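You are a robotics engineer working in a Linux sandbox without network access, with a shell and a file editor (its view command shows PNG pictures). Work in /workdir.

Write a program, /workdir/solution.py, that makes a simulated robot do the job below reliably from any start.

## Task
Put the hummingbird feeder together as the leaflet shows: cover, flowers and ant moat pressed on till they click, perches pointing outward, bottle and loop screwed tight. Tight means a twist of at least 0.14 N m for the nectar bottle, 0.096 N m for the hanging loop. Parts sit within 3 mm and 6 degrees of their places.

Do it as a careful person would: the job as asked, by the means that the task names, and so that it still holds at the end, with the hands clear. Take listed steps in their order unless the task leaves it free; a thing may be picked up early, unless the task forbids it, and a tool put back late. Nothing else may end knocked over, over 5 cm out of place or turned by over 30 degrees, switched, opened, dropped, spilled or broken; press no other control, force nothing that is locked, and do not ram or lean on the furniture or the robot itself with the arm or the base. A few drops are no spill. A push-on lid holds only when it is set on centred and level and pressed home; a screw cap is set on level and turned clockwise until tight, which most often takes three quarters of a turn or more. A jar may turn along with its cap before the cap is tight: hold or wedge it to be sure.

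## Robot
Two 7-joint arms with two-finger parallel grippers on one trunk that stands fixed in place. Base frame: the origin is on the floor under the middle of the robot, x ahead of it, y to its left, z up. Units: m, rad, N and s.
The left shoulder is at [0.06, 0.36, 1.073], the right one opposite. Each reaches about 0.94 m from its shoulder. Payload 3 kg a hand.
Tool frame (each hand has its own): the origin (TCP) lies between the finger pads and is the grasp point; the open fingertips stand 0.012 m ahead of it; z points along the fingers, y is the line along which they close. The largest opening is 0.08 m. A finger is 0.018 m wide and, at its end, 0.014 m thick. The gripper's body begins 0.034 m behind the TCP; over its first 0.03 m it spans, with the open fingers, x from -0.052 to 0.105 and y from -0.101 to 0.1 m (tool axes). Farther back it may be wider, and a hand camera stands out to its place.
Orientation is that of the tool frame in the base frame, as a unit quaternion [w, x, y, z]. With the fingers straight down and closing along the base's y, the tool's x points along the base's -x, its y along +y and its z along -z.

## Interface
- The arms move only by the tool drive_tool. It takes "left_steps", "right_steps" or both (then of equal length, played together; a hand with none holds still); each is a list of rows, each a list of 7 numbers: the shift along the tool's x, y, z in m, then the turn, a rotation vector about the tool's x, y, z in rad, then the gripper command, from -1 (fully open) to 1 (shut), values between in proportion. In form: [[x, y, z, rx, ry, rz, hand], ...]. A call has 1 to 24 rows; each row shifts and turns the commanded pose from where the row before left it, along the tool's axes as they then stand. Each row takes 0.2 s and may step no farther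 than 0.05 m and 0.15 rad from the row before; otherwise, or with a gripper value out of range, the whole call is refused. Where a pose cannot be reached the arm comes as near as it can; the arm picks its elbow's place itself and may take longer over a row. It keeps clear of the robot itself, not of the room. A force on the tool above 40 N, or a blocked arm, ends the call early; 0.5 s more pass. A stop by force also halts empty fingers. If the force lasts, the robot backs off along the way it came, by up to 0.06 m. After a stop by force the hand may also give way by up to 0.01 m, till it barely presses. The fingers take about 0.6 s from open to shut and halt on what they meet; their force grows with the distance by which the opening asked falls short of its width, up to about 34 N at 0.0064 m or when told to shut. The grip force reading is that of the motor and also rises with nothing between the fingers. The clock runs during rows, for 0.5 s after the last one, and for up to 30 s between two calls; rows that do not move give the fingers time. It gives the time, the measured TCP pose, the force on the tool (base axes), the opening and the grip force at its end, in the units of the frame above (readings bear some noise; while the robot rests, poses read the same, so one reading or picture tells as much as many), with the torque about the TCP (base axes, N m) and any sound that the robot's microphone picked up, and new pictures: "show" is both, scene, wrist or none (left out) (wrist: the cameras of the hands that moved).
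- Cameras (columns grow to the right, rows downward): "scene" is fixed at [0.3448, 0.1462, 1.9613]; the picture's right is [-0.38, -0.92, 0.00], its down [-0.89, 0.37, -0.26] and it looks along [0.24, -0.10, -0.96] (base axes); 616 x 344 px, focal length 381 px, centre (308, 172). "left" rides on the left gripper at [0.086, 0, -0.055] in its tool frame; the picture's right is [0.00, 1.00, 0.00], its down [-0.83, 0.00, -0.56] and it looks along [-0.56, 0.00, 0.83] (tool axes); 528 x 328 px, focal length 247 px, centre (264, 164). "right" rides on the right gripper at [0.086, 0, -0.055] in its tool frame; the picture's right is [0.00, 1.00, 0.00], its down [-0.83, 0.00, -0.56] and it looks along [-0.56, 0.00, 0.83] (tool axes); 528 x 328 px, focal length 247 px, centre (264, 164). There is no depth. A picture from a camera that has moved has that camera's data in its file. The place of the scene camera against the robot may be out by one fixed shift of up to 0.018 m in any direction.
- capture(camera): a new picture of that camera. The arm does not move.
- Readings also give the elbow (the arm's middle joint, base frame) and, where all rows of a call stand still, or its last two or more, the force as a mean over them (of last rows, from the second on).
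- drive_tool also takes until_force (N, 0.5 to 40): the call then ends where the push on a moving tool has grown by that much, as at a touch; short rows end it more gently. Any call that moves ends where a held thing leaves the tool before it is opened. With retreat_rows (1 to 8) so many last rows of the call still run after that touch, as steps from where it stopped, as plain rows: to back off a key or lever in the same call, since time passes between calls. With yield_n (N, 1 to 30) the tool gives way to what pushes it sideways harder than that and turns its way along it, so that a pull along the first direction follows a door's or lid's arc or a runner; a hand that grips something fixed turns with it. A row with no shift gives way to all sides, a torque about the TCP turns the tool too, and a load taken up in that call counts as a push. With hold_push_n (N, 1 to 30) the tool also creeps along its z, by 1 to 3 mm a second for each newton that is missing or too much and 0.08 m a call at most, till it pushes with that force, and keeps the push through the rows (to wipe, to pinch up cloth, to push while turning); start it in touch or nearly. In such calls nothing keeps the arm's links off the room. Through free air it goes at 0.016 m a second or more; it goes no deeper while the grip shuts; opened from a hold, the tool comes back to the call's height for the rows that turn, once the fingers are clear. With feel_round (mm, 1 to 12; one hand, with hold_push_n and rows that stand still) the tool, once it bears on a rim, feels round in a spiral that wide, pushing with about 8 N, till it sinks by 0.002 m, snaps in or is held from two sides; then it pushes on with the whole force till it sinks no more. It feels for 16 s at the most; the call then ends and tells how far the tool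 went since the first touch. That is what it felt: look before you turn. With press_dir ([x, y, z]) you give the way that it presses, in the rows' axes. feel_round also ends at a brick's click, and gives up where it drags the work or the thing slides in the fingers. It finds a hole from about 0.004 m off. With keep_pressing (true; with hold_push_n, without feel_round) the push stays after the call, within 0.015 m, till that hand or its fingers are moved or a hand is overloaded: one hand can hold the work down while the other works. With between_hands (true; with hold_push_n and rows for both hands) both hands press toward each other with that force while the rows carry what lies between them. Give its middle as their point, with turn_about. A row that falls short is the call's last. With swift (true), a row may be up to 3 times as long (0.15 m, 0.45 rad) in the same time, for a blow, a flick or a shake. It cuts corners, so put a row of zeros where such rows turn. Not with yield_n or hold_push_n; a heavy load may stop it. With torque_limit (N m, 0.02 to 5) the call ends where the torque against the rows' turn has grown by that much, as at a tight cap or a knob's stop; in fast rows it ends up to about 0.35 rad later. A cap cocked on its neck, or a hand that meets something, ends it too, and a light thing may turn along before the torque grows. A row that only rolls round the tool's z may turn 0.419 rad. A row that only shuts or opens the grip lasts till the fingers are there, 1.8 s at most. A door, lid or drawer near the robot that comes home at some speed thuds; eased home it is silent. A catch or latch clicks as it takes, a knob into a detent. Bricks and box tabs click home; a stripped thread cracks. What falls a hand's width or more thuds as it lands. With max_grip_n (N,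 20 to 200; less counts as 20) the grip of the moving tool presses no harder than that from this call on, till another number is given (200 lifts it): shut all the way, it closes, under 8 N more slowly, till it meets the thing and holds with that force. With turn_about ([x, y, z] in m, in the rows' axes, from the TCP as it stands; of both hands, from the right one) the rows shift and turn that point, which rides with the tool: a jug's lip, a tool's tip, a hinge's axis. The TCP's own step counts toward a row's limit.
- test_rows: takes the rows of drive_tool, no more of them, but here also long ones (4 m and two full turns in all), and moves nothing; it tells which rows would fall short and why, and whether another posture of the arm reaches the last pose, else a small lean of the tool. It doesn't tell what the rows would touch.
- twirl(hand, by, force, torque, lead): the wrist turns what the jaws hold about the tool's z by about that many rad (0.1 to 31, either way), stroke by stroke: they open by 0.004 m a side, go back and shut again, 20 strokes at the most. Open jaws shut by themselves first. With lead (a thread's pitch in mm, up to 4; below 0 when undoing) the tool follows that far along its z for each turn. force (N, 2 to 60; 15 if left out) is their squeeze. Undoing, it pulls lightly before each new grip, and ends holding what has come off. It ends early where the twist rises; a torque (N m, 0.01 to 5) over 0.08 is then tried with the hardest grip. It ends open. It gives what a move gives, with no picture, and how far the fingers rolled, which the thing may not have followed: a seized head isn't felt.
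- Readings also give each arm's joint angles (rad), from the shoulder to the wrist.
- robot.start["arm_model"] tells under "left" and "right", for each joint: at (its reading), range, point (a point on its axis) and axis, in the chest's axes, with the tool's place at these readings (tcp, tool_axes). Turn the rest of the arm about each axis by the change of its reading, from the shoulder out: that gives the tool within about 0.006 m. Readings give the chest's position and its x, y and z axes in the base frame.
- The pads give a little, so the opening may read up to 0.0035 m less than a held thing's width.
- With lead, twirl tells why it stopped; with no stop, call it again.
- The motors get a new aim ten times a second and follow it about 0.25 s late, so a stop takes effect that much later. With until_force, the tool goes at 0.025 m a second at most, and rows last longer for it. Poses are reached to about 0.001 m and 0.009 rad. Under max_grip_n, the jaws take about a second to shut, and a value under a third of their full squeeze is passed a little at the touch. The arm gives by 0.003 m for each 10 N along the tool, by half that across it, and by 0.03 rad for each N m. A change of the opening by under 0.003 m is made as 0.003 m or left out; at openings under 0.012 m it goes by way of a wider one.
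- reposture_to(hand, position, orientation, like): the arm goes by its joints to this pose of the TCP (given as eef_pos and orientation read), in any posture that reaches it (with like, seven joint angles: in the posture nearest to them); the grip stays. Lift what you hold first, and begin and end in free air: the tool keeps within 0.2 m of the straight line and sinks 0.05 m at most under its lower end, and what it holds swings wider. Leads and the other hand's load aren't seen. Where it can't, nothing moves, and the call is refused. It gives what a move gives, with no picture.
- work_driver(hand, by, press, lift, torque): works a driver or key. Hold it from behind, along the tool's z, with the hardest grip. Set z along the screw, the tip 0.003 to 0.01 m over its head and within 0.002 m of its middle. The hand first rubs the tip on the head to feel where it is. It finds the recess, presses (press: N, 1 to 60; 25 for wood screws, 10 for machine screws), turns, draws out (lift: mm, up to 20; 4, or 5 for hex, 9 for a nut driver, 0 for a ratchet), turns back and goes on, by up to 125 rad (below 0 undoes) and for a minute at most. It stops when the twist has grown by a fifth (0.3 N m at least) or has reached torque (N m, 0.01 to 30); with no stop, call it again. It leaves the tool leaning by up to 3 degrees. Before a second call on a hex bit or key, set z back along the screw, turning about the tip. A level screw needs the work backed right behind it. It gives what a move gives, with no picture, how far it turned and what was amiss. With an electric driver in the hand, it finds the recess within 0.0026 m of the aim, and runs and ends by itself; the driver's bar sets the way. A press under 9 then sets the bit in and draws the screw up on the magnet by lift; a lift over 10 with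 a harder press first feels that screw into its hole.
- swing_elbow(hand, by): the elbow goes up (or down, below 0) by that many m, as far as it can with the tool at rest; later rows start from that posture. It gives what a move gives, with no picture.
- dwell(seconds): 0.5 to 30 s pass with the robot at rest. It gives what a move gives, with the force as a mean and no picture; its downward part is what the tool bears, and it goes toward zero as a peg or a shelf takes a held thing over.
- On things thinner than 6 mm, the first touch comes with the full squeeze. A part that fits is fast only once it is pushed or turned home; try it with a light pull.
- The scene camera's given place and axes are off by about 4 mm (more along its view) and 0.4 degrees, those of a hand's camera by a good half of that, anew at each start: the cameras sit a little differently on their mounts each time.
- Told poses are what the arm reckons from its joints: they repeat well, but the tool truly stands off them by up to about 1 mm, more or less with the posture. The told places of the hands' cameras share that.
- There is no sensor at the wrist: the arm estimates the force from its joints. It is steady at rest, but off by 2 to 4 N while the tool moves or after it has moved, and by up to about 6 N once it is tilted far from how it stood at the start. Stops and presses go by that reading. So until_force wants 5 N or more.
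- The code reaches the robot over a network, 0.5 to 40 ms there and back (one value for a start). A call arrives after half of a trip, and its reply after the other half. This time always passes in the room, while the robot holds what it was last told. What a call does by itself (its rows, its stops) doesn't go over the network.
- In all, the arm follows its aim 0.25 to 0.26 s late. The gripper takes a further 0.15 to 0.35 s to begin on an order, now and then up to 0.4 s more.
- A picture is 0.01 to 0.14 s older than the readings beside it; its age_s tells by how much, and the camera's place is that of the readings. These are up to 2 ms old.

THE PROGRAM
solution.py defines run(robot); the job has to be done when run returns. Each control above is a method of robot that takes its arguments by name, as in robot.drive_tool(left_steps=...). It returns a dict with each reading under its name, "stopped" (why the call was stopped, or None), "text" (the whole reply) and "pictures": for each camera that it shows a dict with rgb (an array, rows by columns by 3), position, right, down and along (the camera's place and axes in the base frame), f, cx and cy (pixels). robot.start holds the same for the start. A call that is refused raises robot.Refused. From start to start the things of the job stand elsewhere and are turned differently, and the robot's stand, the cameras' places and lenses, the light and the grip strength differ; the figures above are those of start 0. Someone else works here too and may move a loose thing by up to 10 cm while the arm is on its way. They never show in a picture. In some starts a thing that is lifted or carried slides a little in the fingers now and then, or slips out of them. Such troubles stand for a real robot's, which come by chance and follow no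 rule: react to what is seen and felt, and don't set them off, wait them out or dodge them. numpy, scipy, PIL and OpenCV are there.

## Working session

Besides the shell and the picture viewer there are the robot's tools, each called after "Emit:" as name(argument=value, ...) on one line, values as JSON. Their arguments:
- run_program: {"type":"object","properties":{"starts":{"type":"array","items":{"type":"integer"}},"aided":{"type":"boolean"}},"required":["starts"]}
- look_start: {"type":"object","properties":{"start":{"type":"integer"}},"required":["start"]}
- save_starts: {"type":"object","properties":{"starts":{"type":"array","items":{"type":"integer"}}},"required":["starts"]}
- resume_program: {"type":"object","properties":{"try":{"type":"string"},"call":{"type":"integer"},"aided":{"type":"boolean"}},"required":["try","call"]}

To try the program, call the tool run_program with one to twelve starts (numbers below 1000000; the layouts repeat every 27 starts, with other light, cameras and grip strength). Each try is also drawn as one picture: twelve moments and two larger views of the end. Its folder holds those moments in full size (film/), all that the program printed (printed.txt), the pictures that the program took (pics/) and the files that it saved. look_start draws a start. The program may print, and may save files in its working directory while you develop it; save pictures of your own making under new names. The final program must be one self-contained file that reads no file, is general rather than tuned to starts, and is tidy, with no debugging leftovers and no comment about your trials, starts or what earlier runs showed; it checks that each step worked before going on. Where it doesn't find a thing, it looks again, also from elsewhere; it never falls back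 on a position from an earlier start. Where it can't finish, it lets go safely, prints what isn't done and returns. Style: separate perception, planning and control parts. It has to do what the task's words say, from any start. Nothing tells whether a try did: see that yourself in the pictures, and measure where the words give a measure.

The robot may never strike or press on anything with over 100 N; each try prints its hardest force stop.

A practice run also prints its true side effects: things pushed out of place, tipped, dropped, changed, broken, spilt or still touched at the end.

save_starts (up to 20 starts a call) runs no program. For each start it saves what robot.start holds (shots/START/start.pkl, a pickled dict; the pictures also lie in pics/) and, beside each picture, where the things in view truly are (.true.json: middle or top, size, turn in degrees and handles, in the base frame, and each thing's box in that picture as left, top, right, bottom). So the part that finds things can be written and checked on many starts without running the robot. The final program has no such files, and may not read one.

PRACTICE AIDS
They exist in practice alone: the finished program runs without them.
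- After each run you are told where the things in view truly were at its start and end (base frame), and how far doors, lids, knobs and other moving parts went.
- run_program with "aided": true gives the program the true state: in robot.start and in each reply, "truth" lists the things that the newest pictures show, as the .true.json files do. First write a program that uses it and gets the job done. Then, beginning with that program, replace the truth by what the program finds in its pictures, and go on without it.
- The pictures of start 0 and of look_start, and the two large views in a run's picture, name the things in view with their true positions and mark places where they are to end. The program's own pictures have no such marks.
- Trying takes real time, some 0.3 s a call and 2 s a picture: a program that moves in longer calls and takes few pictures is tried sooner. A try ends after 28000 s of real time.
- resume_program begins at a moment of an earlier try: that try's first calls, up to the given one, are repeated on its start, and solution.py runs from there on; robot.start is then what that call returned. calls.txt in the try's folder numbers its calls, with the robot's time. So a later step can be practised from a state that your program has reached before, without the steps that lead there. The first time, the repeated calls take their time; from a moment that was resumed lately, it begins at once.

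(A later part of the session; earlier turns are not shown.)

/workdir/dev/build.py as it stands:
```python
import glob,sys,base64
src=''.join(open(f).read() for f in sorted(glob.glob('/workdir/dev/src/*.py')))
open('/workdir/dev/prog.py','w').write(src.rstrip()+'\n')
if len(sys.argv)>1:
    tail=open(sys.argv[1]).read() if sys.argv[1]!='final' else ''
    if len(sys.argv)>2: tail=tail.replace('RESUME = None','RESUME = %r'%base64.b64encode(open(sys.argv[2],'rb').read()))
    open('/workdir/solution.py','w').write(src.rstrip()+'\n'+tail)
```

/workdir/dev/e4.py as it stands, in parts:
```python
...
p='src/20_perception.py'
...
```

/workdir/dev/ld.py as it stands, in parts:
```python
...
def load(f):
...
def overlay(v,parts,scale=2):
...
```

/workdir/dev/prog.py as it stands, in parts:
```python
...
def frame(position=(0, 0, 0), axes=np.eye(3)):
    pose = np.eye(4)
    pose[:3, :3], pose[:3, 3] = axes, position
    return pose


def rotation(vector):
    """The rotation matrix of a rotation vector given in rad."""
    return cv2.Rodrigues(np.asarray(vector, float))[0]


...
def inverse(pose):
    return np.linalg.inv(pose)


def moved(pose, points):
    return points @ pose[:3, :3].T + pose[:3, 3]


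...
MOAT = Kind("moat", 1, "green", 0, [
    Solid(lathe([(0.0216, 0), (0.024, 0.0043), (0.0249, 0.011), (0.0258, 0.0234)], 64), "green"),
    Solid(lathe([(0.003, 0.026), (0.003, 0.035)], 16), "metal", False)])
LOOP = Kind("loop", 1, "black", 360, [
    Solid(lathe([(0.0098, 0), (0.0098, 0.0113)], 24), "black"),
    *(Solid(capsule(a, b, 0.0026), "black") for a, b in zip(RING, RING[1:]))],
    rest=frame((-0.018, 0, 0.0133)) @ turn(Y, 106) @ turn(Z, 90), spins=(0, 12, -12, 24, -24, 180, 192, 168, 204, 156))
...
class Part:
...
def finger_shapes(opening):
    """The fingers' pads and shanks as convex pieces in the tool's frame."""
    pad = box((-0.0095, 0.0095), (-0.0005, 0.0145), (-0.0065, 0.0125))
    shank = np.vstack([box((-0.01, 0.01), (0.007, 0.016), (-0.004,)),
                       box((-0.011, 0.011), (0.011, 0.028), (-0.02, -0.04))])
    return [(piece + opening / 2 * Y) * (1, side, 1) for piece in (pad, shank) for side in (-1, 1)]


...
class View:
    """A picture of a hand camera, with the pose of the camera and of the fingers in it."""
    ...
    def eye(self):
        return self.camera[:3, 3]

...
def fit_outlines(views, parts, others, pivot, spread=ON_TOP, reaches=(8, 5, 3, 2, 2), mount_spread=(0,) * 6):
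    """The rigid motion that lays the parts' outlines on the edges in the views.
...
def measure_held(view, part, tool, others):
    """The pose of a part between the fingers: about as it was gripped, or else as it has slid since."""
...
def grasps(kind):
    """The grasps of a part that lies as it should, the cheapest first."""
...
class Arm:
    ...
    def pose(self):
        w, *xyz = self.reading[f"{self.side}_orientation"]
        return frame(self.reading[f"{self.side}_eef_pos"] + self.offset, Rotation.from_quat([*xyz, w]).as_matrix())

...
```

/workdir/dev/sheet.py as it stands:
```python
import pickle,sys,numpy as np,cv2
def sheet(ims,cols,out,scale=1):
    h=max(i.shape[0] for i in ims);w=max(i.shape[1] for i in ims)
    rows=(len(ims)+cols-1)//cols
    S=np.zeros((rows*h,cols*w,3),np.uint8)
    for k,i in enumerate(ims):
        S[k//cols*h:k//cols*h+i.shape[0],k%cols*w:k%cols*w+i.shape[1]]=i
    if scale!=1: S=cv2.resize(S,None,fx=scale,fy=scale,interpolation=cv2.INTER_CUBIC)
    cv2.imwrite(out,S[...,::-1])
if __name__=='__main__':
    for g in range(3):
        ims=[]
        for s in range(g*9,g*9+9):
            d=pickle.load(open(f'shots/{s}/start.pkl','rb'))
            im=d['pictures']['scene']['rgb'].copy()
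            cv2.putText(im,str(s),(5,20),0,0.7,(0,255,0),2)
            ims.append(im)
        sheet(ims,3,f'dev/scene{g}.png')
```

```bash
cd /workdir/dev; python build.py; cat > t107.py <<'EOF'
from ld import *
import json
for g in grasps(LOOP):
    if g.fits: print('nominal tool in loop', g.pose.round(4), 'loop origin in tool', inverse(g.pose)[:3,3].round(4), 'axis', inverse(g.pose)[:3,2].round(3))
def view(n,side='right',run='045_start107',w=0.0189):
    d=json.load(open(f'../runs/{run}/pics/{n:03d}_{side}.json')); rgb=cv2.imread(f'../runs/{run}/pics/{n:03d}_{side}.png')[...,::-1].copy()
    axes=Rotation.from_matrix(np.c_[d['right'],d['down'],d['along']]).as_matrix(); cam=frame(d['position'],axes)
    return d,rgb,cam
d,rgb,cam=view(559)
d0=json.load(open('../runs/045_start107/pics/000_right.json')); print(d0)
print(cam.round(4))
EOF
OMP_NUM_THREADS=1 python t107.py; ls ../runs/046_start107/pics; cat ../runs/046_start107/pics/001_right.json; sed -n 9,72p src/20_perception.py
```

```text
nominal tool in loop [[ 0.     -1.     -0.      0.    ]
 [-0.0698  0.     -0.9976  0.0047]
 [ 0.9976  0.     -0.0698  0.0062]
 [ 0.      0.      0.      1.    ]] loop origin in tool [-0.0058 -0.      0.0052] axis [ 0.998  0.    -0.07 ]
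{'position': [0.3796, -0.2387, 1.1876], 'right': [0.0007, 1.0, 0.0002], 'down': [0.8266, -0.0007, 0.5629], 'along': [0.5629, -0.0002, -0.8266], 'f': 246.8, 'cx': 264.0, 'cy': 164.0, 'age_s': 0.116}
[[ 0.9359  0.2243 -0.2717  0.6801]
 [ 0.3523 -0.5784  0.7358  0.0429]
 [ 0.0079 -0.7843 -0.6203  1.2323]
 [ 0.      0.      0.      1.    ]]
565_right.json
565_right.png
566_scene.json
566_scene.png
568_right.json
568_right.png
569_scene.json
569_scene.png
571_right.json
571_right.png
572_scene.json
572_scene.png
574_right.json
574_right.png
575_scene.json
575_scene.png
577_right.json
577_right.png
578_scene.json
578_scene.png
580_right.json
580_right.png
581_scene.json
581_scene.png
class View:
    """A picture of a hand camera, with the pose of the camera and of the fingers in it."""

    def __init__(self, rgb, focal, centre, camera, fingers):
        self.rgb, self.focal, self.camera, self.fingers = rgb, focal, camera, fingers
        self.centre = np.array(centre) - 0.5
        self.white = np.median(rgb[::4, ::4].reshape(-1, 3), axis=0)

    @property
    def eye(self):
        return self.camera[:3, 3]

    def local(self, points):
        return (points - self.eye) @ self.camera[:3, :3]

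    def project(self, points):
        local = self.local(points)
        return local[..., :2] / np.maximum(local[..., 2:], 0.005) * self.focal + self.centre

    def rays(self, pixels):
        return np.c_[(pixels - self.centre) / self.focal, np.ones(len(pixels))] @ self.camera[:3, :3].T

    def at_height(self, pixels, height):
        rays = self.rays(pixels)
        return self.eye + rays * ((height - self.eye[2]) / np.minimum(rays[:, 2:], -1e-3))

    def shows(self, pixels, border=2):
        return ((pixels >= border) & (pixels < np.array(self.rgb.shape[1::-1]) - 1 - border)).all(axis=-1)

    def silhouette(self, shape):
        """Pixels that span what lies in front of the camera of a convex shape."""
        depth = self.local(shape)[:, 2:] - 0.02
        front = depth[:, 0] > 0
        a, b, depth_a, depth_b = shape[front, None], shape[~front], depth[front, None], depth[~front]
        cuts = a + (b - a) * depth_a / (depth_a - depth_b)
        return self.project(np.vstack([shape[front], cuts.reshape(-1, 3)]))

    def mask(self, shapes, grow=0):
        return fill(self.rgb.shape[:2], [self.silhouette(shape) for shape in shapes], grow)

    @cached_property
    def finger_mask(self):
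        return self.mask(self.fingers, grow=2)

    def sees(self, point, top):
        column, row = pixel = self.project(point).round().astype(int)
        return self.shows(pixel, 10) and not (self.finger_mask | self.mask([top.leaflet]))[row, column]

    def balance_on(self, top):
        """Takes the colour of the top as white."""
        pixels = self.project(top.free_points)
        pixels = pixels[self.shows(pixels)].round().astype(int)
        pixels = pixels[~self.finger_mask[pixels[:, 1], pixels[:, 0]]]
        colours = self.rgb[pixels[:, 1], pixels[:, 0]].astype(float)
        colours = colours[colours.min(axis=1, initial=255) > 0.55 * colours.max(axis=1, initial=0)]
        if len(colours) > 30:
            self.white = np.median(colours, axis=0)
            self.__dict__.pop("balanced", None)

    @cached_property
    def balanced(self):
        return cv2.GaussianBlur(self.rgb.astype(np.float32), (0, 0), 0.6) / np.maximum(self.white, 1).astype(np.float32)

cat: ../runs/046_start107/pics/001_right.json: No such file or directory
```

```bash
cd /workdir/dev; python - <<'EOF'
import cv2,numpy as np
ims=[cv2.imread(f'../runs/{r}/pics/{n}_right.png')[128:,132:396] for r,n in (('045_start107',559),('046_start107',565),('046_start107',568),('046_start107',574),('046_start107',580),('045_start107',571))]
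ims=[cv2.resize(i,None,fx=2,fy=2,interpolation=cv2.INTER_CUBIC) for i in ims]
ims=[(255*(i/255.)**0.75).astype(np.uint8) for i in ims]
cv2.imwrite('a.png',np.vstack([np.hstack(ims[:3]),np.hstack(ims[3:])]))
EOF
```

```text
(no output)
```

View /workdir/dev/a.png

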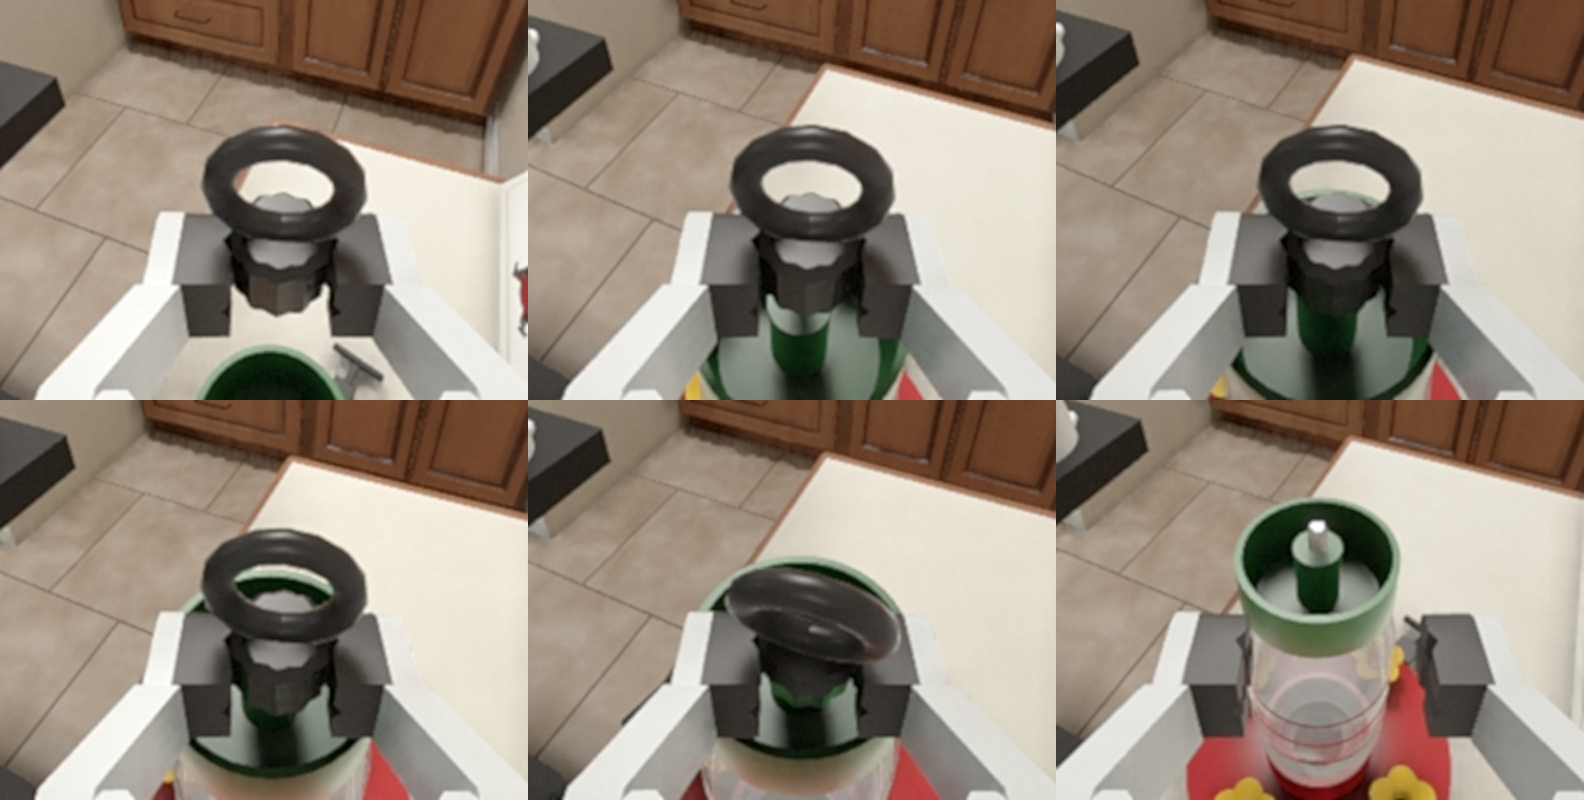

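```bash
cd /workdir/dev; cat > t107.py <<'EOF'
from ld import *
import json, prog
G=[g for g in grasps(LOOP) if g.fits][0]
CAM=frame((0.086,0,-0.055),Rotation.from_matrix(np.c_[[0,1,0],[-0.8266,0,-0.5629],[-0.5629,0,0.8266]]).as_matrix())
def view(n,side='right',run='045_start107',w=0.0189,mount=np.eye(4)):
    d=json.load(open(f'../runs/{run}/pics/{n:03d}_{side}.json')); rgb=cv2.imread(f'../runs/{run}/pics/{n:03d}_{side}.png')[...,::-1].copy()
    axes=Rotation.from_matrix(np.c_[d['right'],d['down'],d['along']]).as_matrix(); cam=frame(d['position'],axes)
    tool=cam@inverse(CAM)
    v=View(rgb,d['f'],(d['cx'],d['cy']),cam@mount,[moved(tool,s) for s in finger_shapes(w)]); v.white=np.array([235.,230,215]); return v,tool
if __name__=='__main__':
    moat=Part(MOAT,frame((0.662,0.091,1.0245)))
    v,tool=view(547,w=0.035); 
    v,tool=view(559); print(tool.round(4))
    loop=Part(LOOP,tool@inverse(G.pose))
    _f=prog.fit_outlines
    def f(*a,**k):
        r=_f(*a,**k); p=a[1][0]; print('  fit %.2f/%d'%(r.support,r.points),'start',((inverse(tool)@p.pose)[:3,3]*1e3).round(1),'end',((inverse(tool)@r.motion@p.pose)[:3,3]*1e3).round(1)); return r
    prog.fit_outlines=f
    im0=overlay(v,[loop,moat],3)
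    loop.pose=measure_held(v,loop,tool,[moat]); print('held',(inverse(tool)@loop.pose).round(4))
    r=_f([v],[moat],[loop],moat.pose,(0.003,0.003,0.0003,0,0,0)); print('moat',r.support,r.points,(r.motion@moat.pose)[:3,3]-moat.position)
    moat.pose=r.motion@moat.pose
    im1=overlay(v,[loop,moat],3)
    cv2.imwrite('a.png',np.hstack([im0[500:,500:1100],im1[500:,500:1100]])[...,::-1])
EOF
OMP_NUM_THREADS=1 python t107.py
```

```text
[[-0.0325  0.9359 -0.3509  0.6636]
 [ 0.0639  0.3523  0.9337  0.0888]
 [ 0.9974  0.0079 -0.0712  1.1426]
 [ 0.      0.      0.      1.    ]]
  fit 0.16/211 start [-5.8  0.   5.2] end [-5.2  0.1  5.9]
  fit 0.88/248 start [-5.8  0.   5.2] end [-3.2  3.2  5.6]
  fit 0.86/246 start [-5.8  0.   9.2] end [-3.6  3.3  6. ]
  fit 0.87/249 start [-1.8  0.   5.2] end [-3.   3.2  5.5]
  fit 0.86/246 start [-1.8  0.   9.2] end [-3.4  3.2  5.9]
  fit 0.16/191 start [-9.8  0.   5.2] end [-8.1 -0.   5.4]
  fit 0.90/248 start [-9.8  0.   9.2] end [-3.9  3.3  6.1]
  fit 0.90/248 start [-5.8  0.   5.2] end [-3.2  3.3  5.6]
  fit 0.89/249 start [-5.8  0.   9.2] end [-3.7  3.4  6. ]
  fit 0.88/249 start [-1.8  0.   5.2] end [-3.   3.3  5.5]
  fit 0.49/235 start [-1.8  0.   9.2] end [-6.4  2.4  8. ]
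  fit 0.17/181 start [-9.8  0.   5.2] end [-8.3 -0.4  5.9]
  fit 0.90/249 start [-9.8  0.   9.2] end [-3.9  3.4  6.1]
  fit 0.36/217 start [-5.8  0.   5.2] end [-4.8  2.5  6.7]
  fit 0.74/245 start [-5.8  0.   9.2] end [-3.4  3.1  5.8]
  fit 0.84/247 start [-1.8  0.   5.2] end [-2.8  3.1  5.3]
  fit 0.57/245 start [-1.8  0.   9.2] end [-3.   3.1  5.6]
  fit 0.26/190 start [-9.8  0.   5.2] end [-7.7  1.1  5.2]
  fit 0.26/199 start [-9.8  0.   9.2] end [-9.8  1.4  9.8]
held [[ 0.0103 -0.0826  0.9965 -0.0032]
 [-0.9954 -0.0954  0.0024  0.0032]
 [ 0.0949 -0.992  -0.0832  0.0056]
 [ 0.      0.      0.      1.    ]]
moat 0.6964285714285714 56 [ 5.26621993e-03  1.37360704e-04 -3.89001150e-06]
```

View /workdir/dev/a.png

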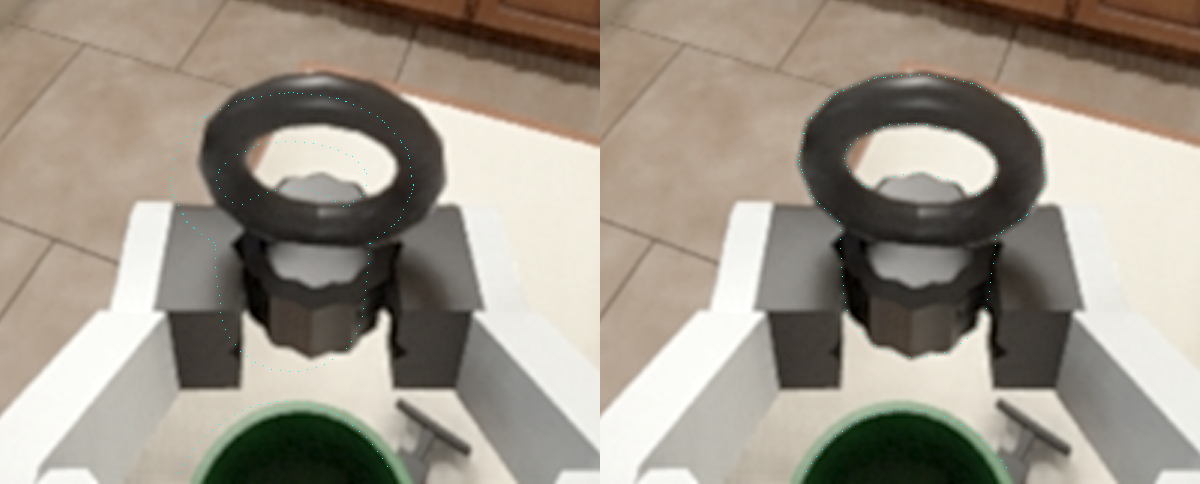

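```bash
cd /workdir/runs; grep -h -B3 "  search" 04[1-4]_start*/log.txt | grep text | sed 's/^\[[0-9]*\] *//' | sed 's/[0-9]\.[0-9]*/N/g' | sort | uniq -c | sort -rn | cut -c1-420 | head -20; echo; for d in 043_start* 044_start*; do echo -n "$d: "; awk '/MOVE/{f=($0~/loop seat/)} f&&/ press | search| held | feeder moat/{sub(/^\[[0-9]*\] */,""); if($1=="held"){printf "H[%s] ", substr($0,index($0,"err"),24)} else if($1=="feeder"){printf "M[%s] ", substr($0,index($0,"err"),22)} else printf "%s %s %s; ",$1,$2,$3} /confirm/{f=0}' $d/log.txt | cut -c1-330; echo; done | grep -v '^$'
```

```text
     14 text ['the right tool went since the first touch: [N, N, -N]', 'stopped in row 2 (right hand): it sank and bears again, or is held from two sides; the commanded pose is now the measured one']
     14 text ['the right tool went since the first touch: [-N, -N, -N]', 'stopped in row 2 (right hand): it sank and bears again, or is held from two sides; the commanded pose is now the measured one']
      9 text ['the right tool went since the first touch: [N, -N, -N]', 'stopped in row 2 (right hand): it sank and bears again, or is held from two sides; the commanded pose is now the measured one']
      9 text ['the left tool went since the first touch: [N, N, -N]', 'heard: snap', 'stopped in row 2 (left hand): it sank and bears again, or is held from two sides; the commanded pose is now the measured one']
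      8 text ['the right tool went since the first touch: [-N, N, -N]', 'stopped in row 2 (right hand): it sank and bears again, or is held from two sides; the commanded pose is now the measured one']
      8 text ['the left tool went since the first touch: [N, N, -N]', 'stopped in row 2 (left hand): it sank and bears again, or is held from two sides; the commanded pose is now the measured one']
      8 text ['the left tool went since the first touch: [N, -N, -N]', 'heard: snap', 'stopped in row 2 (left hand): it sank and bears again, or is held from two sides; the commanded pose is now the measured one']
      7 text ['the right tool went since the first touch: [-N, N, -N]']
      7 text ['the left tool went since the first touch: [-N, -N, -N]', 'heard: snap', 'stopped in row 2 (left hand): it sank and bears again, or is held from two sides; the commanded pose is now the measured one']
      5 text ['the right tool went since the first touch: [N, N, -N]', 'heard: snap', 'stopped in row 2 (right hand): it sank and bears again, or is held from two sides; the commanded pose is now the measured one']
      5 text ['the right tool went since the first touch: [-N, N, N]']
      5 text ['the right tool went since the first touch: [-N, -N, -N]', 'heard: snap', 'stopped in row 2 (right hand): it sank and bears again, or is held from two sides; the commanded pose is now the measured one']
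      4 text ['the right tool went since the first touch: [-N, -N, N]']
      4 text ['the left tool went since the first touch: [-N, N, -N]', 'stopped in row 2 (left hand): it sank and bears again, or is held from two sides; the commanded pose is now the measured one']
      4 text ['the left tool went since the first touch: [-N, N, -N]', 'heard: snap', 'stopped in row 2 (left hand): it sank and bears again, or is held from two sides; the commanded pose is now the measured one']
      4 text ['the left tool went since the first touch: [-N, -N, -N]', 'stopped in row 2 (left hand): it sank and bears again, or is held from two sides; the commanded pose is now the measured one']
      3 text ['the right tool went since the first touch: [-N, N, -N]', 'heard: snap', 'stopped in row 2 (right hand): it sank and bears again, or is held from two sides; the commanded pose is now the measured one']
      2 text ['the left tool went since the first touch: [-N, N, N]']
      2 text ['the left tool went since the first touch: [-N, N, -N]']
      1 text ['the right tool went since the first touch: [N, N, N]']

043_start2: H[err [ 1.2 -1.1  1.6] yaw] M[err [0.7 0.1 1. ] yaw ] press 6 6.4; press 9 1.7; press 9 1.7; press 16 1.6; M[err [ 0.7 -2.3  1.1] y] 
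043_start27: H[err [-0.  -1.1  2. ] yaw] M[err [-0.5  0.7  1. ] y] press 6 7.4; press 9 1.8; press 9 1.8; press 16 1.8; M[err [-0.7 -0.8  1. ] y] 
043_start30: H[err [ 0.7 -0.5 -4.1] yaw] M[err [ 1. -1. -3.] yaw ] press 6 1.0; press 9 0.9; M[err [ 1.7 -0.6 -2.9] y] 
043_start31: H[err [-1.2  0.7  0.9] yaw] M[err [-1.6  0.8  0.9] y] press 6 1.4; press 9 1.3; M[err [-1.   0.5  0.8] y] 
043_start32: H[err [-0.3 -0.7  0.3] yaw] M[err [-0.5 -0.8  0.9] y] press 6 0.5; press 9 0.5; M[err [-0.7 -0.5  1.1] y] 
043_start33: H[err [ 0.6 -1.1 -1.4] yaw] M[err [ 0.8 -0.8 -1. ] y] press 6 0.3; press 9 0.1; M[err [ 1.3 -1.9 -1.1] y] 
043_start39: H[err [-0.5  0.3 -2. ] yaw] M[err [ 0.  -0.5 -1.1] y] press 6 -0.1; press 9 -0.2; M[err [ 0.  -1.7 -1. ] y] 
043_start40: H[err [ 0.1 -0.1 -2.5] yaw] M[err [-0.  -1.  -2.9] y] press 6 6.7; press 9 6.7; text ['the right; search z 1.0570; press 9 1.1; M[err [-0.5  0.5 -2.7] y] 
043_start42: H[err [-1.   0.3  5.8] yaw] M[err [-0.5  1.5  4.9] y] press 6 2.3; press 9 2.3; press 16 2.2; M[err [-0.2 -0.1  4.9] y] 
043_start43: H[err [ 1.2 -0.2  0.9] yaw] M[err [ 2.  -0.5  1. ] y] press 6 1.1; press 9 1.0; M[err [1.2 1.3 1. ] yaw ] 
043_start45: H[err [-0.3  0.5  5.1] yaw] M[err [-0.7 -0.   5. ] y] press 6 0.9; press 9 0.9; M[err [ 0.8 -1.6  4.9] y] 
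043_start50: H[err [-0.3 -0.3  0.9] yaw] M[err [-0.4 -0.2  0.9] y] press 6 1.0; press 9 0.5; M[err [-0.3 -1.5  0.8] y] 
044_start55: H[err [-0.4 -0.3 -3.9] yaw] M[err [-0.5 -0.7 -3.1] y] press 6 0.6; press 9 0.6; M[err [ 0.5 -1.3 -3.1] y] 
044_start61: H[err [0.9 0.2 3.1] yaw -0] M[err [0.5 0.5 2.9] yaw ] press 6 1.4; press 9 1.5; press 16 1.3; M[err [ 1.6 -0.4  2.9] y] 
044_start64: H[err [-0.5 -1.2  1.1] yaw] M[err [-0.   0.1  1. ] y] press 6 6.4; press 9 1.5; press 9 1.5; press 16 1.4; M[err [ 0.4 -1.7  1. ] y] 
044_start68: H[err [ 0.  -1.7  1.8] yaw] M[err [ 0.1 -1.6  3. ] y] press 6 0.0; press 9 -0.2; M[err [ 1.4 -2.   3. ] y] 
044_start71: H[err [-1.4  0.5 -1.4] yaw] M[err [-1.   0.1 -1.1] y] press 6 0.6; press 9 0.6; M[err [-1.2  1.2 -0.9] y] 
044_start73: H[err [1.7 0.5 1.9] yaw 1.] M[err [-0.3 -1.9  0.8] y] press 6 8.5; press 9 8.5; text ['the right; search z 1.0607; press 9 2.5; press 16 2.4; M[err [0.4 0.  0.9] yaw ] 
044_start74: H[err [-0.5  1.   1.2] yaw] M[err [-0.6  1.8  1. ] y] press 6 1.5; press 9 1.6; press 16 1.5; M[err [0.3 0.7 1. ] yaw ] 
044_start75: H[err [-0.9 -1.9 -2.8] yaw] M[err [-1.4  0.1 -3.1] y] press 6 7.2; press 9 7.2; text ['the right; search z 1.0565; press 9 1.3; M[err [-1.  -1.5 -3.2] y] 
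044_start76: text ['stopped in; H[err [1.3 0.4 3.8] yaw -0] M[err [0.5 1.1 2.9] yaw ] press 6 2.0; press 9 1.9; press 16 1.8; M[err [-0.7 -0.7  3.1] y] 
044_start78: text ['stopped in; 
044_start79: H[err [-0.7  0.4  1.9] yaw] M[err [1.  0.5 0.8] yaw ] press 6 8.1; press 9 8.1; text ['the right; search z 1.0606; press 9 2.4; press 16 2.3; M[err [-1.3 -0.1  0.8] y] 
044_start80: H[err [-0.6 -1.3 -5.3] yaw] M[err [ 1.2 -1.4 -5.1] y] press 6 6.6; press 9 6.5; text ['the right; search z 1.0540; press 9 0.7; M[err [ 0.9 -1.3 -5.2] y] 
```

```bash
cd /workdir/dev; cat > t107b.py <<'EOF'
from t107 import *
rng=np.random.default_rng(0)
for k in range(16):
    m=frame(np.array([0.0028,0,0])+rng.normal(0,0.0007,3)+(0,-0.0008,0),rotation(rng.normal(0,0.003,3)))
    m[0,3]*=-1
    v,tool=view(559,mount=m); moat=Part(MOAT,frame((0.662,0.091,1.0245))); loop=Part(LOOP,tool@inverse(G.pose))
    log=[]
    def f(*a,**k):
        r=fit_outlines(*a,**k); p=a[1][0]; log.append('%.2f'%r.support); return r
    prog.fit_outlines=f
    try: p=inverse(tool)@measure_held(v,loop,tool,[moat])
    except Trouble as e: print(e); continue
    loop.pose=tool@p
    r=fit_outlines([v],[moat],[loop],moat.pose,(0.003,0.003,0.0003,0,0,0))
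    print((m[:3,3]*1e3).round(1),'loop',(p[:3,3]*1e3).round(1),'axis',p[:3,2].round(2),'moat',(((r.motion@moat.pose)[:3,3]-moat.position)@tool[:3,:3]*1e3).round(1),'%.2f'%r.support,' '.join(log[:8]))
EOF
OMP_NUM_THREADS=1 python t107b.py; cd ../runs; grep -h calib 04[34]_start*/log.txt | grep True | cut -c1-110 | head -50
```

```text
[-2.9 -0.9  0.4] loop [-2.7  0.3  6.5] axis [ 1.   -0.   -0.08] moat [-0.1  1.8 -0.5] 0.68 0.26 0.92 0.94 0.92 0.94 0.12 0.94 0.92
[-3.7 -0.1 -0.5] loop [-4.3 -0.6  5.8] axis [ 1.   -0.   -0.06] moat [-0.2  1.1 -2.5] 0.72 0.95 0.92 0.96 0.93 0.94 0.87 0.94 0.92
[-1.2 -1.  -0.9] loop [-2.2  2.   5.3] axis [ 1.    0.   -0.08] moat [-0.2  3.7 -1.7] 0.70 0.19 0.94 0.95 0.94 0.96 0.19 0.97 0.94
[-3.1 -0.1 -0.1] loop [-3.9  0.   6.5] axis [ 1.   -0.   -0.07] moat [-0.1  1.5 -0.8] 0.68 0.95 0.92 0.94 0.92 0.94 0.16 0.95 0.92
[-3.4 -0.7 -0.5] loop [-3.9 -0.3  6.2] axis [ 1.   -0.   -0.06] moat [-0.1  1.4 -1.8] 0.73 0.94 0.92 0.96 0.92 0.95 0.15 0.96 0.93
[-2.1 -0.9 -0.1] loop [-2.3  1.2  6.2] axis [ 1.    0.   -0.08] moat [-0.1  2.9 -0.5] 0.70 0.07 0.95 0.94 0.94 0.94 0.12 0.95 0.94
[-2.3 -0.9  0.5] loop [-2.5  0.6  6.9] axis [ 1.   -0.   -0.09] moat [0.  1.5 0.4] 0.68 0.16 0.93 0.94 0.93 0.93 0.13 0.95 0.92
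[-3.7 -0.3  0.2] loop [-4.2 -0.2  6.4] axis [ 1.   -0.   -0.07] moat [-0.1  1.3 -1.6] 0.70 0.94 0.92 0.95 0.91 0.95 0.15 0.95 0.91
[-4.1  0.1  0.3] loop [-4.5 -0.8  5.9] axis [ 1.   -0.   -0.07] moat [-0.2  0.8 -2.4] 0.70 0.94 0.92 0.95 0.92 0.94 0.93 0.95 0.91
[-1.9 -0.5  0.3] loop [-2.8  1.1  6.4] axis [ 1.    0.   -0.08] moat [-0.1  2.8 -0.6] 0.68 0.78 0.94 0.94 0.93 0.94 0.11 0.94 0.94
[-2.5 -1.6  1.2] loop [-3.   0.9  7.7] axis [ 1.    0.   -0.08] moat [-0.   2.8  0.1] 0.68 0.16 0.71 0.93 0.93 0.93 0.11 0.94 0.46
[-3.9  0.1  0.4] loop [-4.7 -0.6  5.8] axis [ 1.   -0.   -0.07] moat [-0.2  1.  -2.9] 0.70 0.93 0.92 0.96 0.93 0.94 0.93 0.95 0.91
[-3.5 -1.2  1.3] loop [-3.2 -0.4  7. ] axis [ 1.   -0.   -0.08] moat [-0.1  0.9 -0.7] 0.71 0.26 0.92 0.94 0.92 0.93 0.15 0.95 0.92
[-2.8  0.6  0.1] loop [-4.7  0.4  5.8] axis [ 1.    0.   -0.07] moat [-0.2  2.4 -2.6] 0.68 0.95 0.93 0.94 0.93 0.94 0.93 0.96 0.92
[-1.9 -0.4  0.4] loop [-2.9  1.1  6.5] axis [ 1.    0.   -0.09] moat [-0.   2.1 -0.4] 0.70 0.81 0.93 0.95 0.93 0.95 0.10 0.96 0.93
[-2.6  0.3 -0.3] loop [-4.6  0.6  5.8] axis [ 1.    0.   -0.07] moat [-0.2  2.2 -2.6] 0.71 0.94 0.92 0.95 0.92 0.94 0.54 0.93 0.92
[33]  calib right True [-1.8  0.6  2.3] [-6.9  0.9 -5.2] top 0.8855 0.89/2699
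[132]  calib left True [ 3.5 -1.8  1.4] [-9.1  6.  -6.7] top 0.8848 0.85/2552
[33]  calib right True [ 3.4 -2.1 -0.7] [ 0.4 -2.1  0.9] top 0.8857 0.92/2609
[90]  calib left True [-0.9 -1.   2.6] [-2.7  3.  -3.3] top 0.8849 0.90/2590
[33]  calib right True [-0.6 -0.9  0.3] [-7.1  1.3  2.2] top 0.8851 0.87/1876
[130]  calib left True [ 0.8  2.4 -3. ] [ 5.3 -1.1 -1.8] top 0.8844 0.92/1024
[29]  calib right True [-0.9 -0.8  0.8] [-8.  -2.9  1.1] top 0.8848 0.97/1259
[162]  calib left True [ 1.3 -1.4 -1.2] [-6.  -3.1  1. ] top 0.8867 0.80/2566
[33]  calib right True [0.3 0.7 2. ] [-0.2 -0.5 -0.2] top 0.8857 0.88/2738
[112]  calib left True [-0.7 -0.9 -0.6] [-0.7  0.7 -0.6] top 0.8861 0.94/1010
[33]  calib right True [-0.9 -0.9  2.7] [-1.8 -3.  -0.7] top 0.8858 0.90/2685
[86]  calib left True [-1.5 -0.9 -2.6] [-2.8 -6.   0.7] top 0.8853 0.90/2709
[33]  calib right True [-2.3 -0.3 -1. ] [-1.6  4.8 -2.1] top 0.8858 0.89/2669
[147]  calib left True [-0.2 -0.2  0.8] [-4.6 -5.7 -2.2] top 0.8850 0.89/2562
[33]  calib right True [-0.5 -0.5 -3.4] [ 2.1 -1.3 -1. ] top 0.8840 0.98/1691
[152]  calib left True [ 1.1 -0.3 -0.4] [-1.4 -1.5 -0. ] top 0.8842 0.94/1044
[31]  calib right True [-0.9  0.2  4.3] [-2.   1.9  1.5] top 0.8861 0.85/2315
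[404]  calib left True [ 1.5 -0.5  2.3] [-1.7 -2.7  3.9] top 0.8848 0.92/2716
[33]  calib right True [ 0.6 -1.2 -3. ] [-3.1 -4.1 -3.4] top 0.8871 0.78/2658
[92]  calib left True [ 1.2 -0.6 -1.1] [ 3.6 -0.5 -7.8] top 0.8860 0.69/2705
[33]  calib right True [-0.3 -2.6 -0.7] [-0.  -2.  -0.4] top 0.8850 0.87/2663
[87]  calib left True [-0.4 -1.2  7.5] [ 1.6 -0.6  3.6] top 0.8854 0.84/2773
[33]  calib right True [-0.2  1.7  1.2] [ 2.4  1.2 -0.3] top 0.8858 0.86/2617
[90]  calib left True [ 0.5 -1.2 -2.6] [-1.9 -0.3  1.5] top 0.8848 0.89/2693
[33]  calib right True [-1.1 -1.6  2.3] [-1.8 10.6 -3.3] top 0.8857 0.77/2718
[93]  calib left True [ 1.3 -0.2 -6.5] [-1.2 -2.9  0.7] top 0.8852 0.82/2678
[33]  calib right True [-0.5 -1.5 -0. ] [3.2 3.4 0.5] top 0.8858 0.92/2625
[90]  calib left True [-1.8  1.2  5. ] [-2.  -0.9  1.7] top 0.8852 0.92/2767
[33]  calib right True [-2.4 -2.4  2. ] [ 3.4 -0.4 -2.2] top 0.8846 0.92/1813
[185]  calib left True [ 3.5 -0.8 -1.5] [ 0.9 -3.8 -0.2] top 0.8845 0.89/2302
[33]  calib right True [-0.2  0.4 -1.2] [-3.9  4.3 -2.9] top 0.8867 0.66/2679
[92]  calib left True [ 2.3 -0.5  0.5] [-4.9  1.3  3.2] top 0.8850 0.90/2729
[178]  calib right True [ 0.3 -1.5  1.1] [ 2.2  3.3 -0.5] top 0.8856 0.89/2710
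[327]  calib left True [0.5 2.1 0.1] [ 0.9  0.4 -0. ] top 0.8848 0.97/1047
[33]  calib right True [-1.1 -0.7  2.8] [-4.4  3.7 -1.2] top 0.8851 0.86/2682
[234]  calib left True [-1.4  0.5  0.1] [-0.1  0.1 -0.7] top 0.8855 0.80/1991
[33]  calib right True [-1.4 -1.3  3.3] [-2.  -0.8  3.3] top 0.8842 0.96/1822
[167]  calib left True [ 1.7  0.7 -1.7] [-2.4 -1.4  0.7] top 0.8857 0.91/2496
[33]  calib right True [ 1.1  1.1 -1.3] [-3.5  4.  -0.8] top 0.8854 0.87/2691
[90]  calib left True [ 1.8 -2.4 -5.2] [-0.3  1.3  4.2] top 0.8849 0.90/2681
[34]  calib left True [-1.7 -1.7  3.6] [-4.3 -2.2  0.6] top 0.8843 0.97/1913
[70]  calib right True [-0.9  0.3  3.1] [-0.4 -1.1  0. ] top 0.8861 0.92/2674
[33]  calib right True [1.1 3.3 2.1] [ 1.5  2.9 -5. ] top 0.8863 0.92/2670
[130]  calib left True [-0.8  1.9  1. ] [-2.   2.2 -0.7] top 0.8853 0.87/2579
[34]  calib right True [-2.1  1.8 -1.2] [-2.9 -3.9  5.7] top 0.8849 0.88/1935
[105]  calib left True [ 2.3 -0.3 -1.5] [-2.5 -5.9  1.5] top 0.8854 0.86/2703
[34]  calib right True [-1.8  1.2 -1.5] [-7.   2.2  3.9] top 0.8857 0.88/2720
[132]  calib left True [-1.3 -1.2 -6.7] [-2.   0.7 -0.7] top 0.8854 0.88/2447
```

```bash
cd /workdir/dev; python build.py tail.py
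```

```text
(no output)
```

Emit:
run_program(starts=[107], aided=true)

```text
start 107: the program ran to its end; ended at 3238 s after 1580 calls; force stops 0; side effects: none; picture: runs/047_start107/film.png
truly, at the start (base frame, m): feeder base middle [0.728, -0.193, 0.898], turned -89.0 degrees; feeder perch middle [0.868, -0.112, 0.893], turned -100.0 degrees; feeder perch middle [0.626, 0.163, 0.893], turned -160.0 degrees; feeder perch middle [0.736, 0.206, 0.893], turned -168.0 degrees; feeder perch middle [0.663, 0.24, 0.893], turned -110.0 degrees; feeder cover middle [0.667, 0.054, 0.898], turned -96.0 degrees; feeder flower middle [0.697, -0.071, 0.892], turned -72.0 degrees; feeder flower middle [0.609, -0.05, 0.892], turned -153.0 degrees; feeder flower middle [0.6, 0.343, 0.892], turned 135.0 degrees; feeder flower middle [0.591, 0.277, 0.892], turned 167.0 degrees; nectar bottle middle [0.878, -0.349, 0.913], turned -32.0 degrees; ant moat middle [0.691, -0.44, 0.902], turned 4.0 degrees; hanging loop middle [0.751, -0.372, 0.893], turned 102.0 degrees; feeder leaflet middle [0.871, 0.164, 1.018], turned -90.0 degrees
truly, at the end (base frame, m): feeder base middle [0.684, 0.08, 0.898], turned -32.0 degrees; feeder perch middle [0.611, 0.123, 0.899], turned 156.0 degrees; feeder perch middle [0.727, 0.152, 0.899], turned 65.0 degrees; feeder perch middle [0.64, 0.008, 0.899], turned -114.0 degrees; feeder perch middle [0.756, 0.036, 0.899], turned -24.0 degrees; feeder cover middle [0.684, 0.08, 0.92], turned -35.0 degrees; feeder flower middle [0.711, 0.118, 0.923], turned -142.0 degrees; feeder flower middle [0.722, 0.053, 0.923], turned -1.0 degrees; feeder flower middle [0.657, 0.042, 0.923], turned -74.0 degrees; feeder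 flower middle [0.646, 0.107, 0.923], turned -72.0 degrees; nectar bottle middle [0.684, 0.08, 0.976], turned 85.0 degrees
truly, parts that move: gift tag drawer slides from 0 (shut) to 280 (open) mm: 0 at the start, 0 to 0 on the way, 0 at the end; streamer drawer slides from 0 (shut) to 280 (open) mm: 0 at the start, 0 to 0 on the way, 0 at the end; ribbon drawer slides from 0 (shut) to 280 (open) mm: 0 at the start, 0 to 0 on the way, 0 at the end; balloon drawer slides from 0 (shut) to 280 (open) mm: 0 at the start, 0 to 0 on the way, 0 at the end
Setback: the perch is not seen in its place. Looking again.
Setback: no arm can get the perch to its place. Looking again.
Setback: the perch is not where it was. Looking again.
Setback: a perch is not in sight. Looking again.
Setback: a perch is not in sight. Looking again.
Setback: the perch is not where it was. Looking again.
Setback: the perch is not where it was. Looking again.
Setback: a perch is not in sight. Looking again.
Setback: the perch is not where it was. Looking again.
Setback: the perch is not where it was. Looking again.
Setback: a perch is not in sight. Looking again.
Setback: a perch is not in sight. Looking again.
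Setback: the perch is not where it was. Looking again.
[1575] GAVE UP no arm can get the perch to its place
```

```bash
cd /workdir; cp dev/solution_045.py solution.py; grep -n "calib\|MOVE\|SETBACK\|TRIM\|stock\|strays\|inspect\| ! " runs/047_start107/log.txt | cut -c1-200 | head -90
```

```text
1:[17]  stock top 0.884 bas[ 0.73 -0.19] per[0.63 0.16] per[0.67 0.24] per[0.74 0.21] cov[0.67 0.05] flo[ 0.61 -0.05] flo[ 0.7  -0.07] flo[0.59 0.28] flo[0.6  0.34] bot[ 0.88 -0.35] moa[ 0.69 -0.44] l
2:[36]  stock top 0.884 bas[ 0.73 -0.19] per[0.63 0.16] per[0.67 0.24] per[0.74 0.21] per[ 0.87 -0.11] cov[0.67 0.05] flo[ 0.7  -0.07] flo[ 0.61 -0.05] flo[0.59 0.28] flo[0.6  0.34] bot[ 0.88 -0.35] m
3:[36] MOVE right perch lay cost 0.6 [0.629 0.163] -> [ 0.642 -0.294] pitch 10 t89
5:[52]  calib right True [-2.8  0.2 -2.9] [-3.1 -1.8 -2.9] top 0.8878 0.75/2688
6:[52] MOVE right perch lay cost 0.6 [0.629 0.163] -> [ 0.642 -0.294] pitch 10 t138
9:[73] MOVE right cover lay cost 0.1 [0.664 0.054] -> [ 0.821 -0.445] pitch 0 t213
12:[93] MOVE right base seat cost 0.0 [ 0.732 -0.192] -> [0.657 0.081] pitch 0 t265
16:[112] MOVE left perch seat cost 0.6 [0.664 0.24 ] -> [0.668 0.152] pitch 0 t310
20:[132]  calib left True [ 0.4 -0.1 -0.6] [ 3.8 -6.2  6.3] top 0.8853 0.75/2702
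21:[132] MOVE left perch seat cost 0.6 [0.664 0.24 ] -> [0.589 0.088] pitch 0 t345
30:[155] MOVE right perch seat cost 0.6 [ 0.654 -0.295] -> [0.657 0.008] pitch 0 t404
41:[178] MOVE left perch seat cost 0.9 [0.736 0.205] -> [0.668 0.157] pitch 10 t476
50:[201] MOVE right perch lay cost 1.7 [ 0.869 -0.112] -> [ 0.642 -0.129] pitch 17 t542
54:[222] MOVE right perch seat cost 1.9 [ 0.635 -0.117] -> [0.736 0.079] pitch 10 t592
62:[245] MOVE right cover seat cost 0.2 [ 0.822 -0.443] -> [0.661 0.082] pitch 0 t656
72:[268] MOVE left flower seat cost 0.7 [ 0.609 -0.05 ] -> [0.617 0.082] pitch 0 t736
82:[291] MOVE left flower seat cost 0.7 [0.59  0.276] -> [0.71 0.08] pitch 0 t802
91:[313] MOVE right flower seat cost 1.0 [ 0.697 -0.071] -> [0.665 0.035] pitch 10 t860
102:[336] MOVE left flower seat cost 1.0 [0.6   0.342] -> [0.666 0.123] pitch 10 t928
112:[358] MOVE right bottle seat cost 0.1 [ 0.883 -0.351] -> [0.665 0.079] pitch 20 t984
114:[361] MOVE right bottle seat cost 0.1 [ 0.883 -0.351] -> [0.665 0.08 ] pitch 20 t994
147:[468] MOVE right moat seat cost 0.7 [ 0.689 -0.439] -> [0.671 0.085] pitch 0 t1329
149:[471] MOVE right moat seat cost 0.7 [ 0.689 -0.439] -> [0.67  0.085] pitch 0 t1340
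162:[495] MOVE right loop seat cost 2.4 [ 0.747 -0.374] -> [0.669 0.085] pitch 20 t1418
164:[497] MOVE right loop seat cost 2.4 [ 0.747 -0.374] -> [0.67  0.087] pitch 20 t1424
208:[637] TRIM [0.624 0.13  0.89 ] skew 0.3
212:[640] TRIM [0.631 0.024 0.89 ] skew -0.1
216:[644] TRIM [0.727 0.135 0.89 ] skew 0.9
220:[647] TRIM [0.738 0.034 0.89 ] skew 2.3
248:[682] TRIM [0.73  0.137 0.89 ] skew -0.0
257:[698] TRIM [0.627 0.128 0.89 ] skew 0.7
266:[714] TRIM [0.726 0.138 0.89 ] skew -0.6
270:[717] TRIM [0.74  0.032 0.89 ] skew 0.6
274:[720] TRIM [0.636 0.023 0.89 ] skew 5.6
298:[781] TRIM [0.726 0.137 0.89 ] skew -1.0
302:[784] TRIM [0.625 0.126 0.89 ] skew 1.0
306:[788] TRIM [0.738 0.03  0.89 ] skew 0.6
334:[823] TRIM [0.745 0.038 0.89 ] skew -0.7
336:[825]   ! confirm the perch is not seen in its place 0.21/114
337:[825]   ! trim the perch is not seen in its place 
338:[825]   ! advance the perch is not seen in its place 
339:[825] SETBACK the perch is not seen in its place
340:[848]  stock top 0.884  
341:[866]  stock top 0.884 per[0.66 0.01] loo[ 0.8  -0.04] 
342:[877]  inspect perch 4 askew False fitted False [0.662 0.014 0.89 ] lean 0 err [22.5  6.2 -6.7] yaw 134.0 tilt 0/0 0.34/265 0.37/236 0.22/286
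343:[890]  inspect loop 5 askew False fitted False [ 0.804 -0.043  0.893] lean 0 err [ 116.8 -120.3 -179.1] yaw 9.0 tilt 106/0 0.18/576 0.17/727 0.20/611
344:[890] MOVE right perch lay cost 2.6 [0.662 0.014] -> [ 0.682 -0.042] pitch 0 t2833
347:[894]   ! advance no arm can get the perch to its place 
348:[894] SETBACK no arm can get the perch to its place
350:[916]  stock top 0.884  
351:[934]  stock top 0.884 per[0.67 0.01] loo[ 0.8  -0.04] 
352:[943]  inspect perch 4 askew False fitted False [0.672 0.013 0.89 ] lean 0 err [32.2  4.8 -6.7] yaw 109.0 tilt 0/0 0.29/284 0.29/254 0.29/276
354:[956]  inspect loop 5 askew False fitted False [ 0.804 -0.041  0.893] lean 0 err [ 115.8 -119.  -179.1] yaw 19.0 tilt 106/0 0.20/575 0.17/635 0.19/588
355:[956] MOVE left perch lay cost 4.1 [0.672 0.013] -> [ 0.677 -0.044] pitch 54 t3051
358:[962]   ! measure the perch is not where it was 0.31/104
359:[962]   ! carry_out the perch is not where it was 
360:[962]   ! advance the perch is not where it was 
361:[962] SETBACK the perch is not where it was
363:[985]  stock top 0.884  
364:[1003]  stock top 0.884 loo[ 0.8  -0.04] 
365:[1003]   ! find_strays a perch is not in sight 0.35/125 0.21/185 0.27/148
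366:[1023]  stock top 0.884  
368:[1043]  stock top 0.884 loo[ 0.8  -0.04] 
369:[1043]   ! find_strays a perch is not in sight 0.38/142 0.18/165 0.45/152
371:[1064]  stock top 0.884  
373:[1083]  stock top 0.884 per[0.66 0.01] loo[ 0.8  -0.04] 
375:[1095]  inspect perch 4 askew False fitted False [0.657 0.015 0.89 ] lean 0 err [17.7  7.4 -6.7] yaw 154.0 tilt 0/0 0.31/243 0.38/233 0.31/245
377:[1110]  inspect loop 5 askew False fitted False [ 0.805 -0.041  0.893] lean 0 err [ 116.7 -118.8 -179.1] yaw 19.0 tilt 106/0 0.16/651 0.20/629 0.14/684
378:[1110] MOVE right perch lay cost 2.6 [0.657 0.015] -> [ 0.679 -0.044] pitch 0 t3491
379:[1113]   ! measure the perch is not where it was 0.28/102
380:[1113]   ! carry_out the perch is not where it was 
381:[1113]   ! advance the perch is not where it was 
382:[1113] SETBACK the perch is not where it was
384:[1135]  stock top 0.884  
386:[1155]  stock top 0.884 per[0.65 0.01] 
387:[1155]  strays per[0.651 0.009 0.89 ] loo[0.687 0.069 1.047]
388:[1165]  inspect perch 4 askew False fitted False [0.651 0.009 0.89 ] lean 0 err [11.5  1.7 -6.7] yaw 174.0 tilt 0/0 0.25/242 0.35/284 0.45/226
389:[1174]  inspect loop 4 askew False fitted False [0.687 0.069 0.893] lean 0 err [   4.5  -15.1 -179.1] yaw 156.0 tilt 106/0 0.24/575 0.24/586 0.22/535
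390:[1174] MOVE left perch lay cost 2.0 [0.651 0.009] -> [ 0.676 -0.052] pitch 10 t3666
392:[1177] MOVE left perch lay cost 3.4 [0.644 0.01 ] -> [ 0.69  -0.023] pitch 48 t3703
393:[1180]   ! measure the perch is not where it was 0.34/107
394:[1180]   ! carry_out the perch is not where it was 
395:[1180]   ! advance the perch is not where it was 
396:[1180] SETBACK the perch is not where it was
397:[1202]  stock top 0.884  
399:[1221]  stock top 0.884 loo[ 0.8  -0.04] 
400:[1221]   ! find_strays a perch is not in sight 0.45/149 0.44/152 0.40/143
403:[1243]  stock top 0.884  
405:[1262]  stock top 0.884 per[0.67 0.01] loo[ 0.8  -0.04] 
407:[1272]  inspect perch 4 askew False fitted False [0.671 0.014 0.89 ] lean 0 err [31.7  5.7 -6.7] yaw 114.0 tilt 0/0 0.42/208 0.29/250 0.30/275
```

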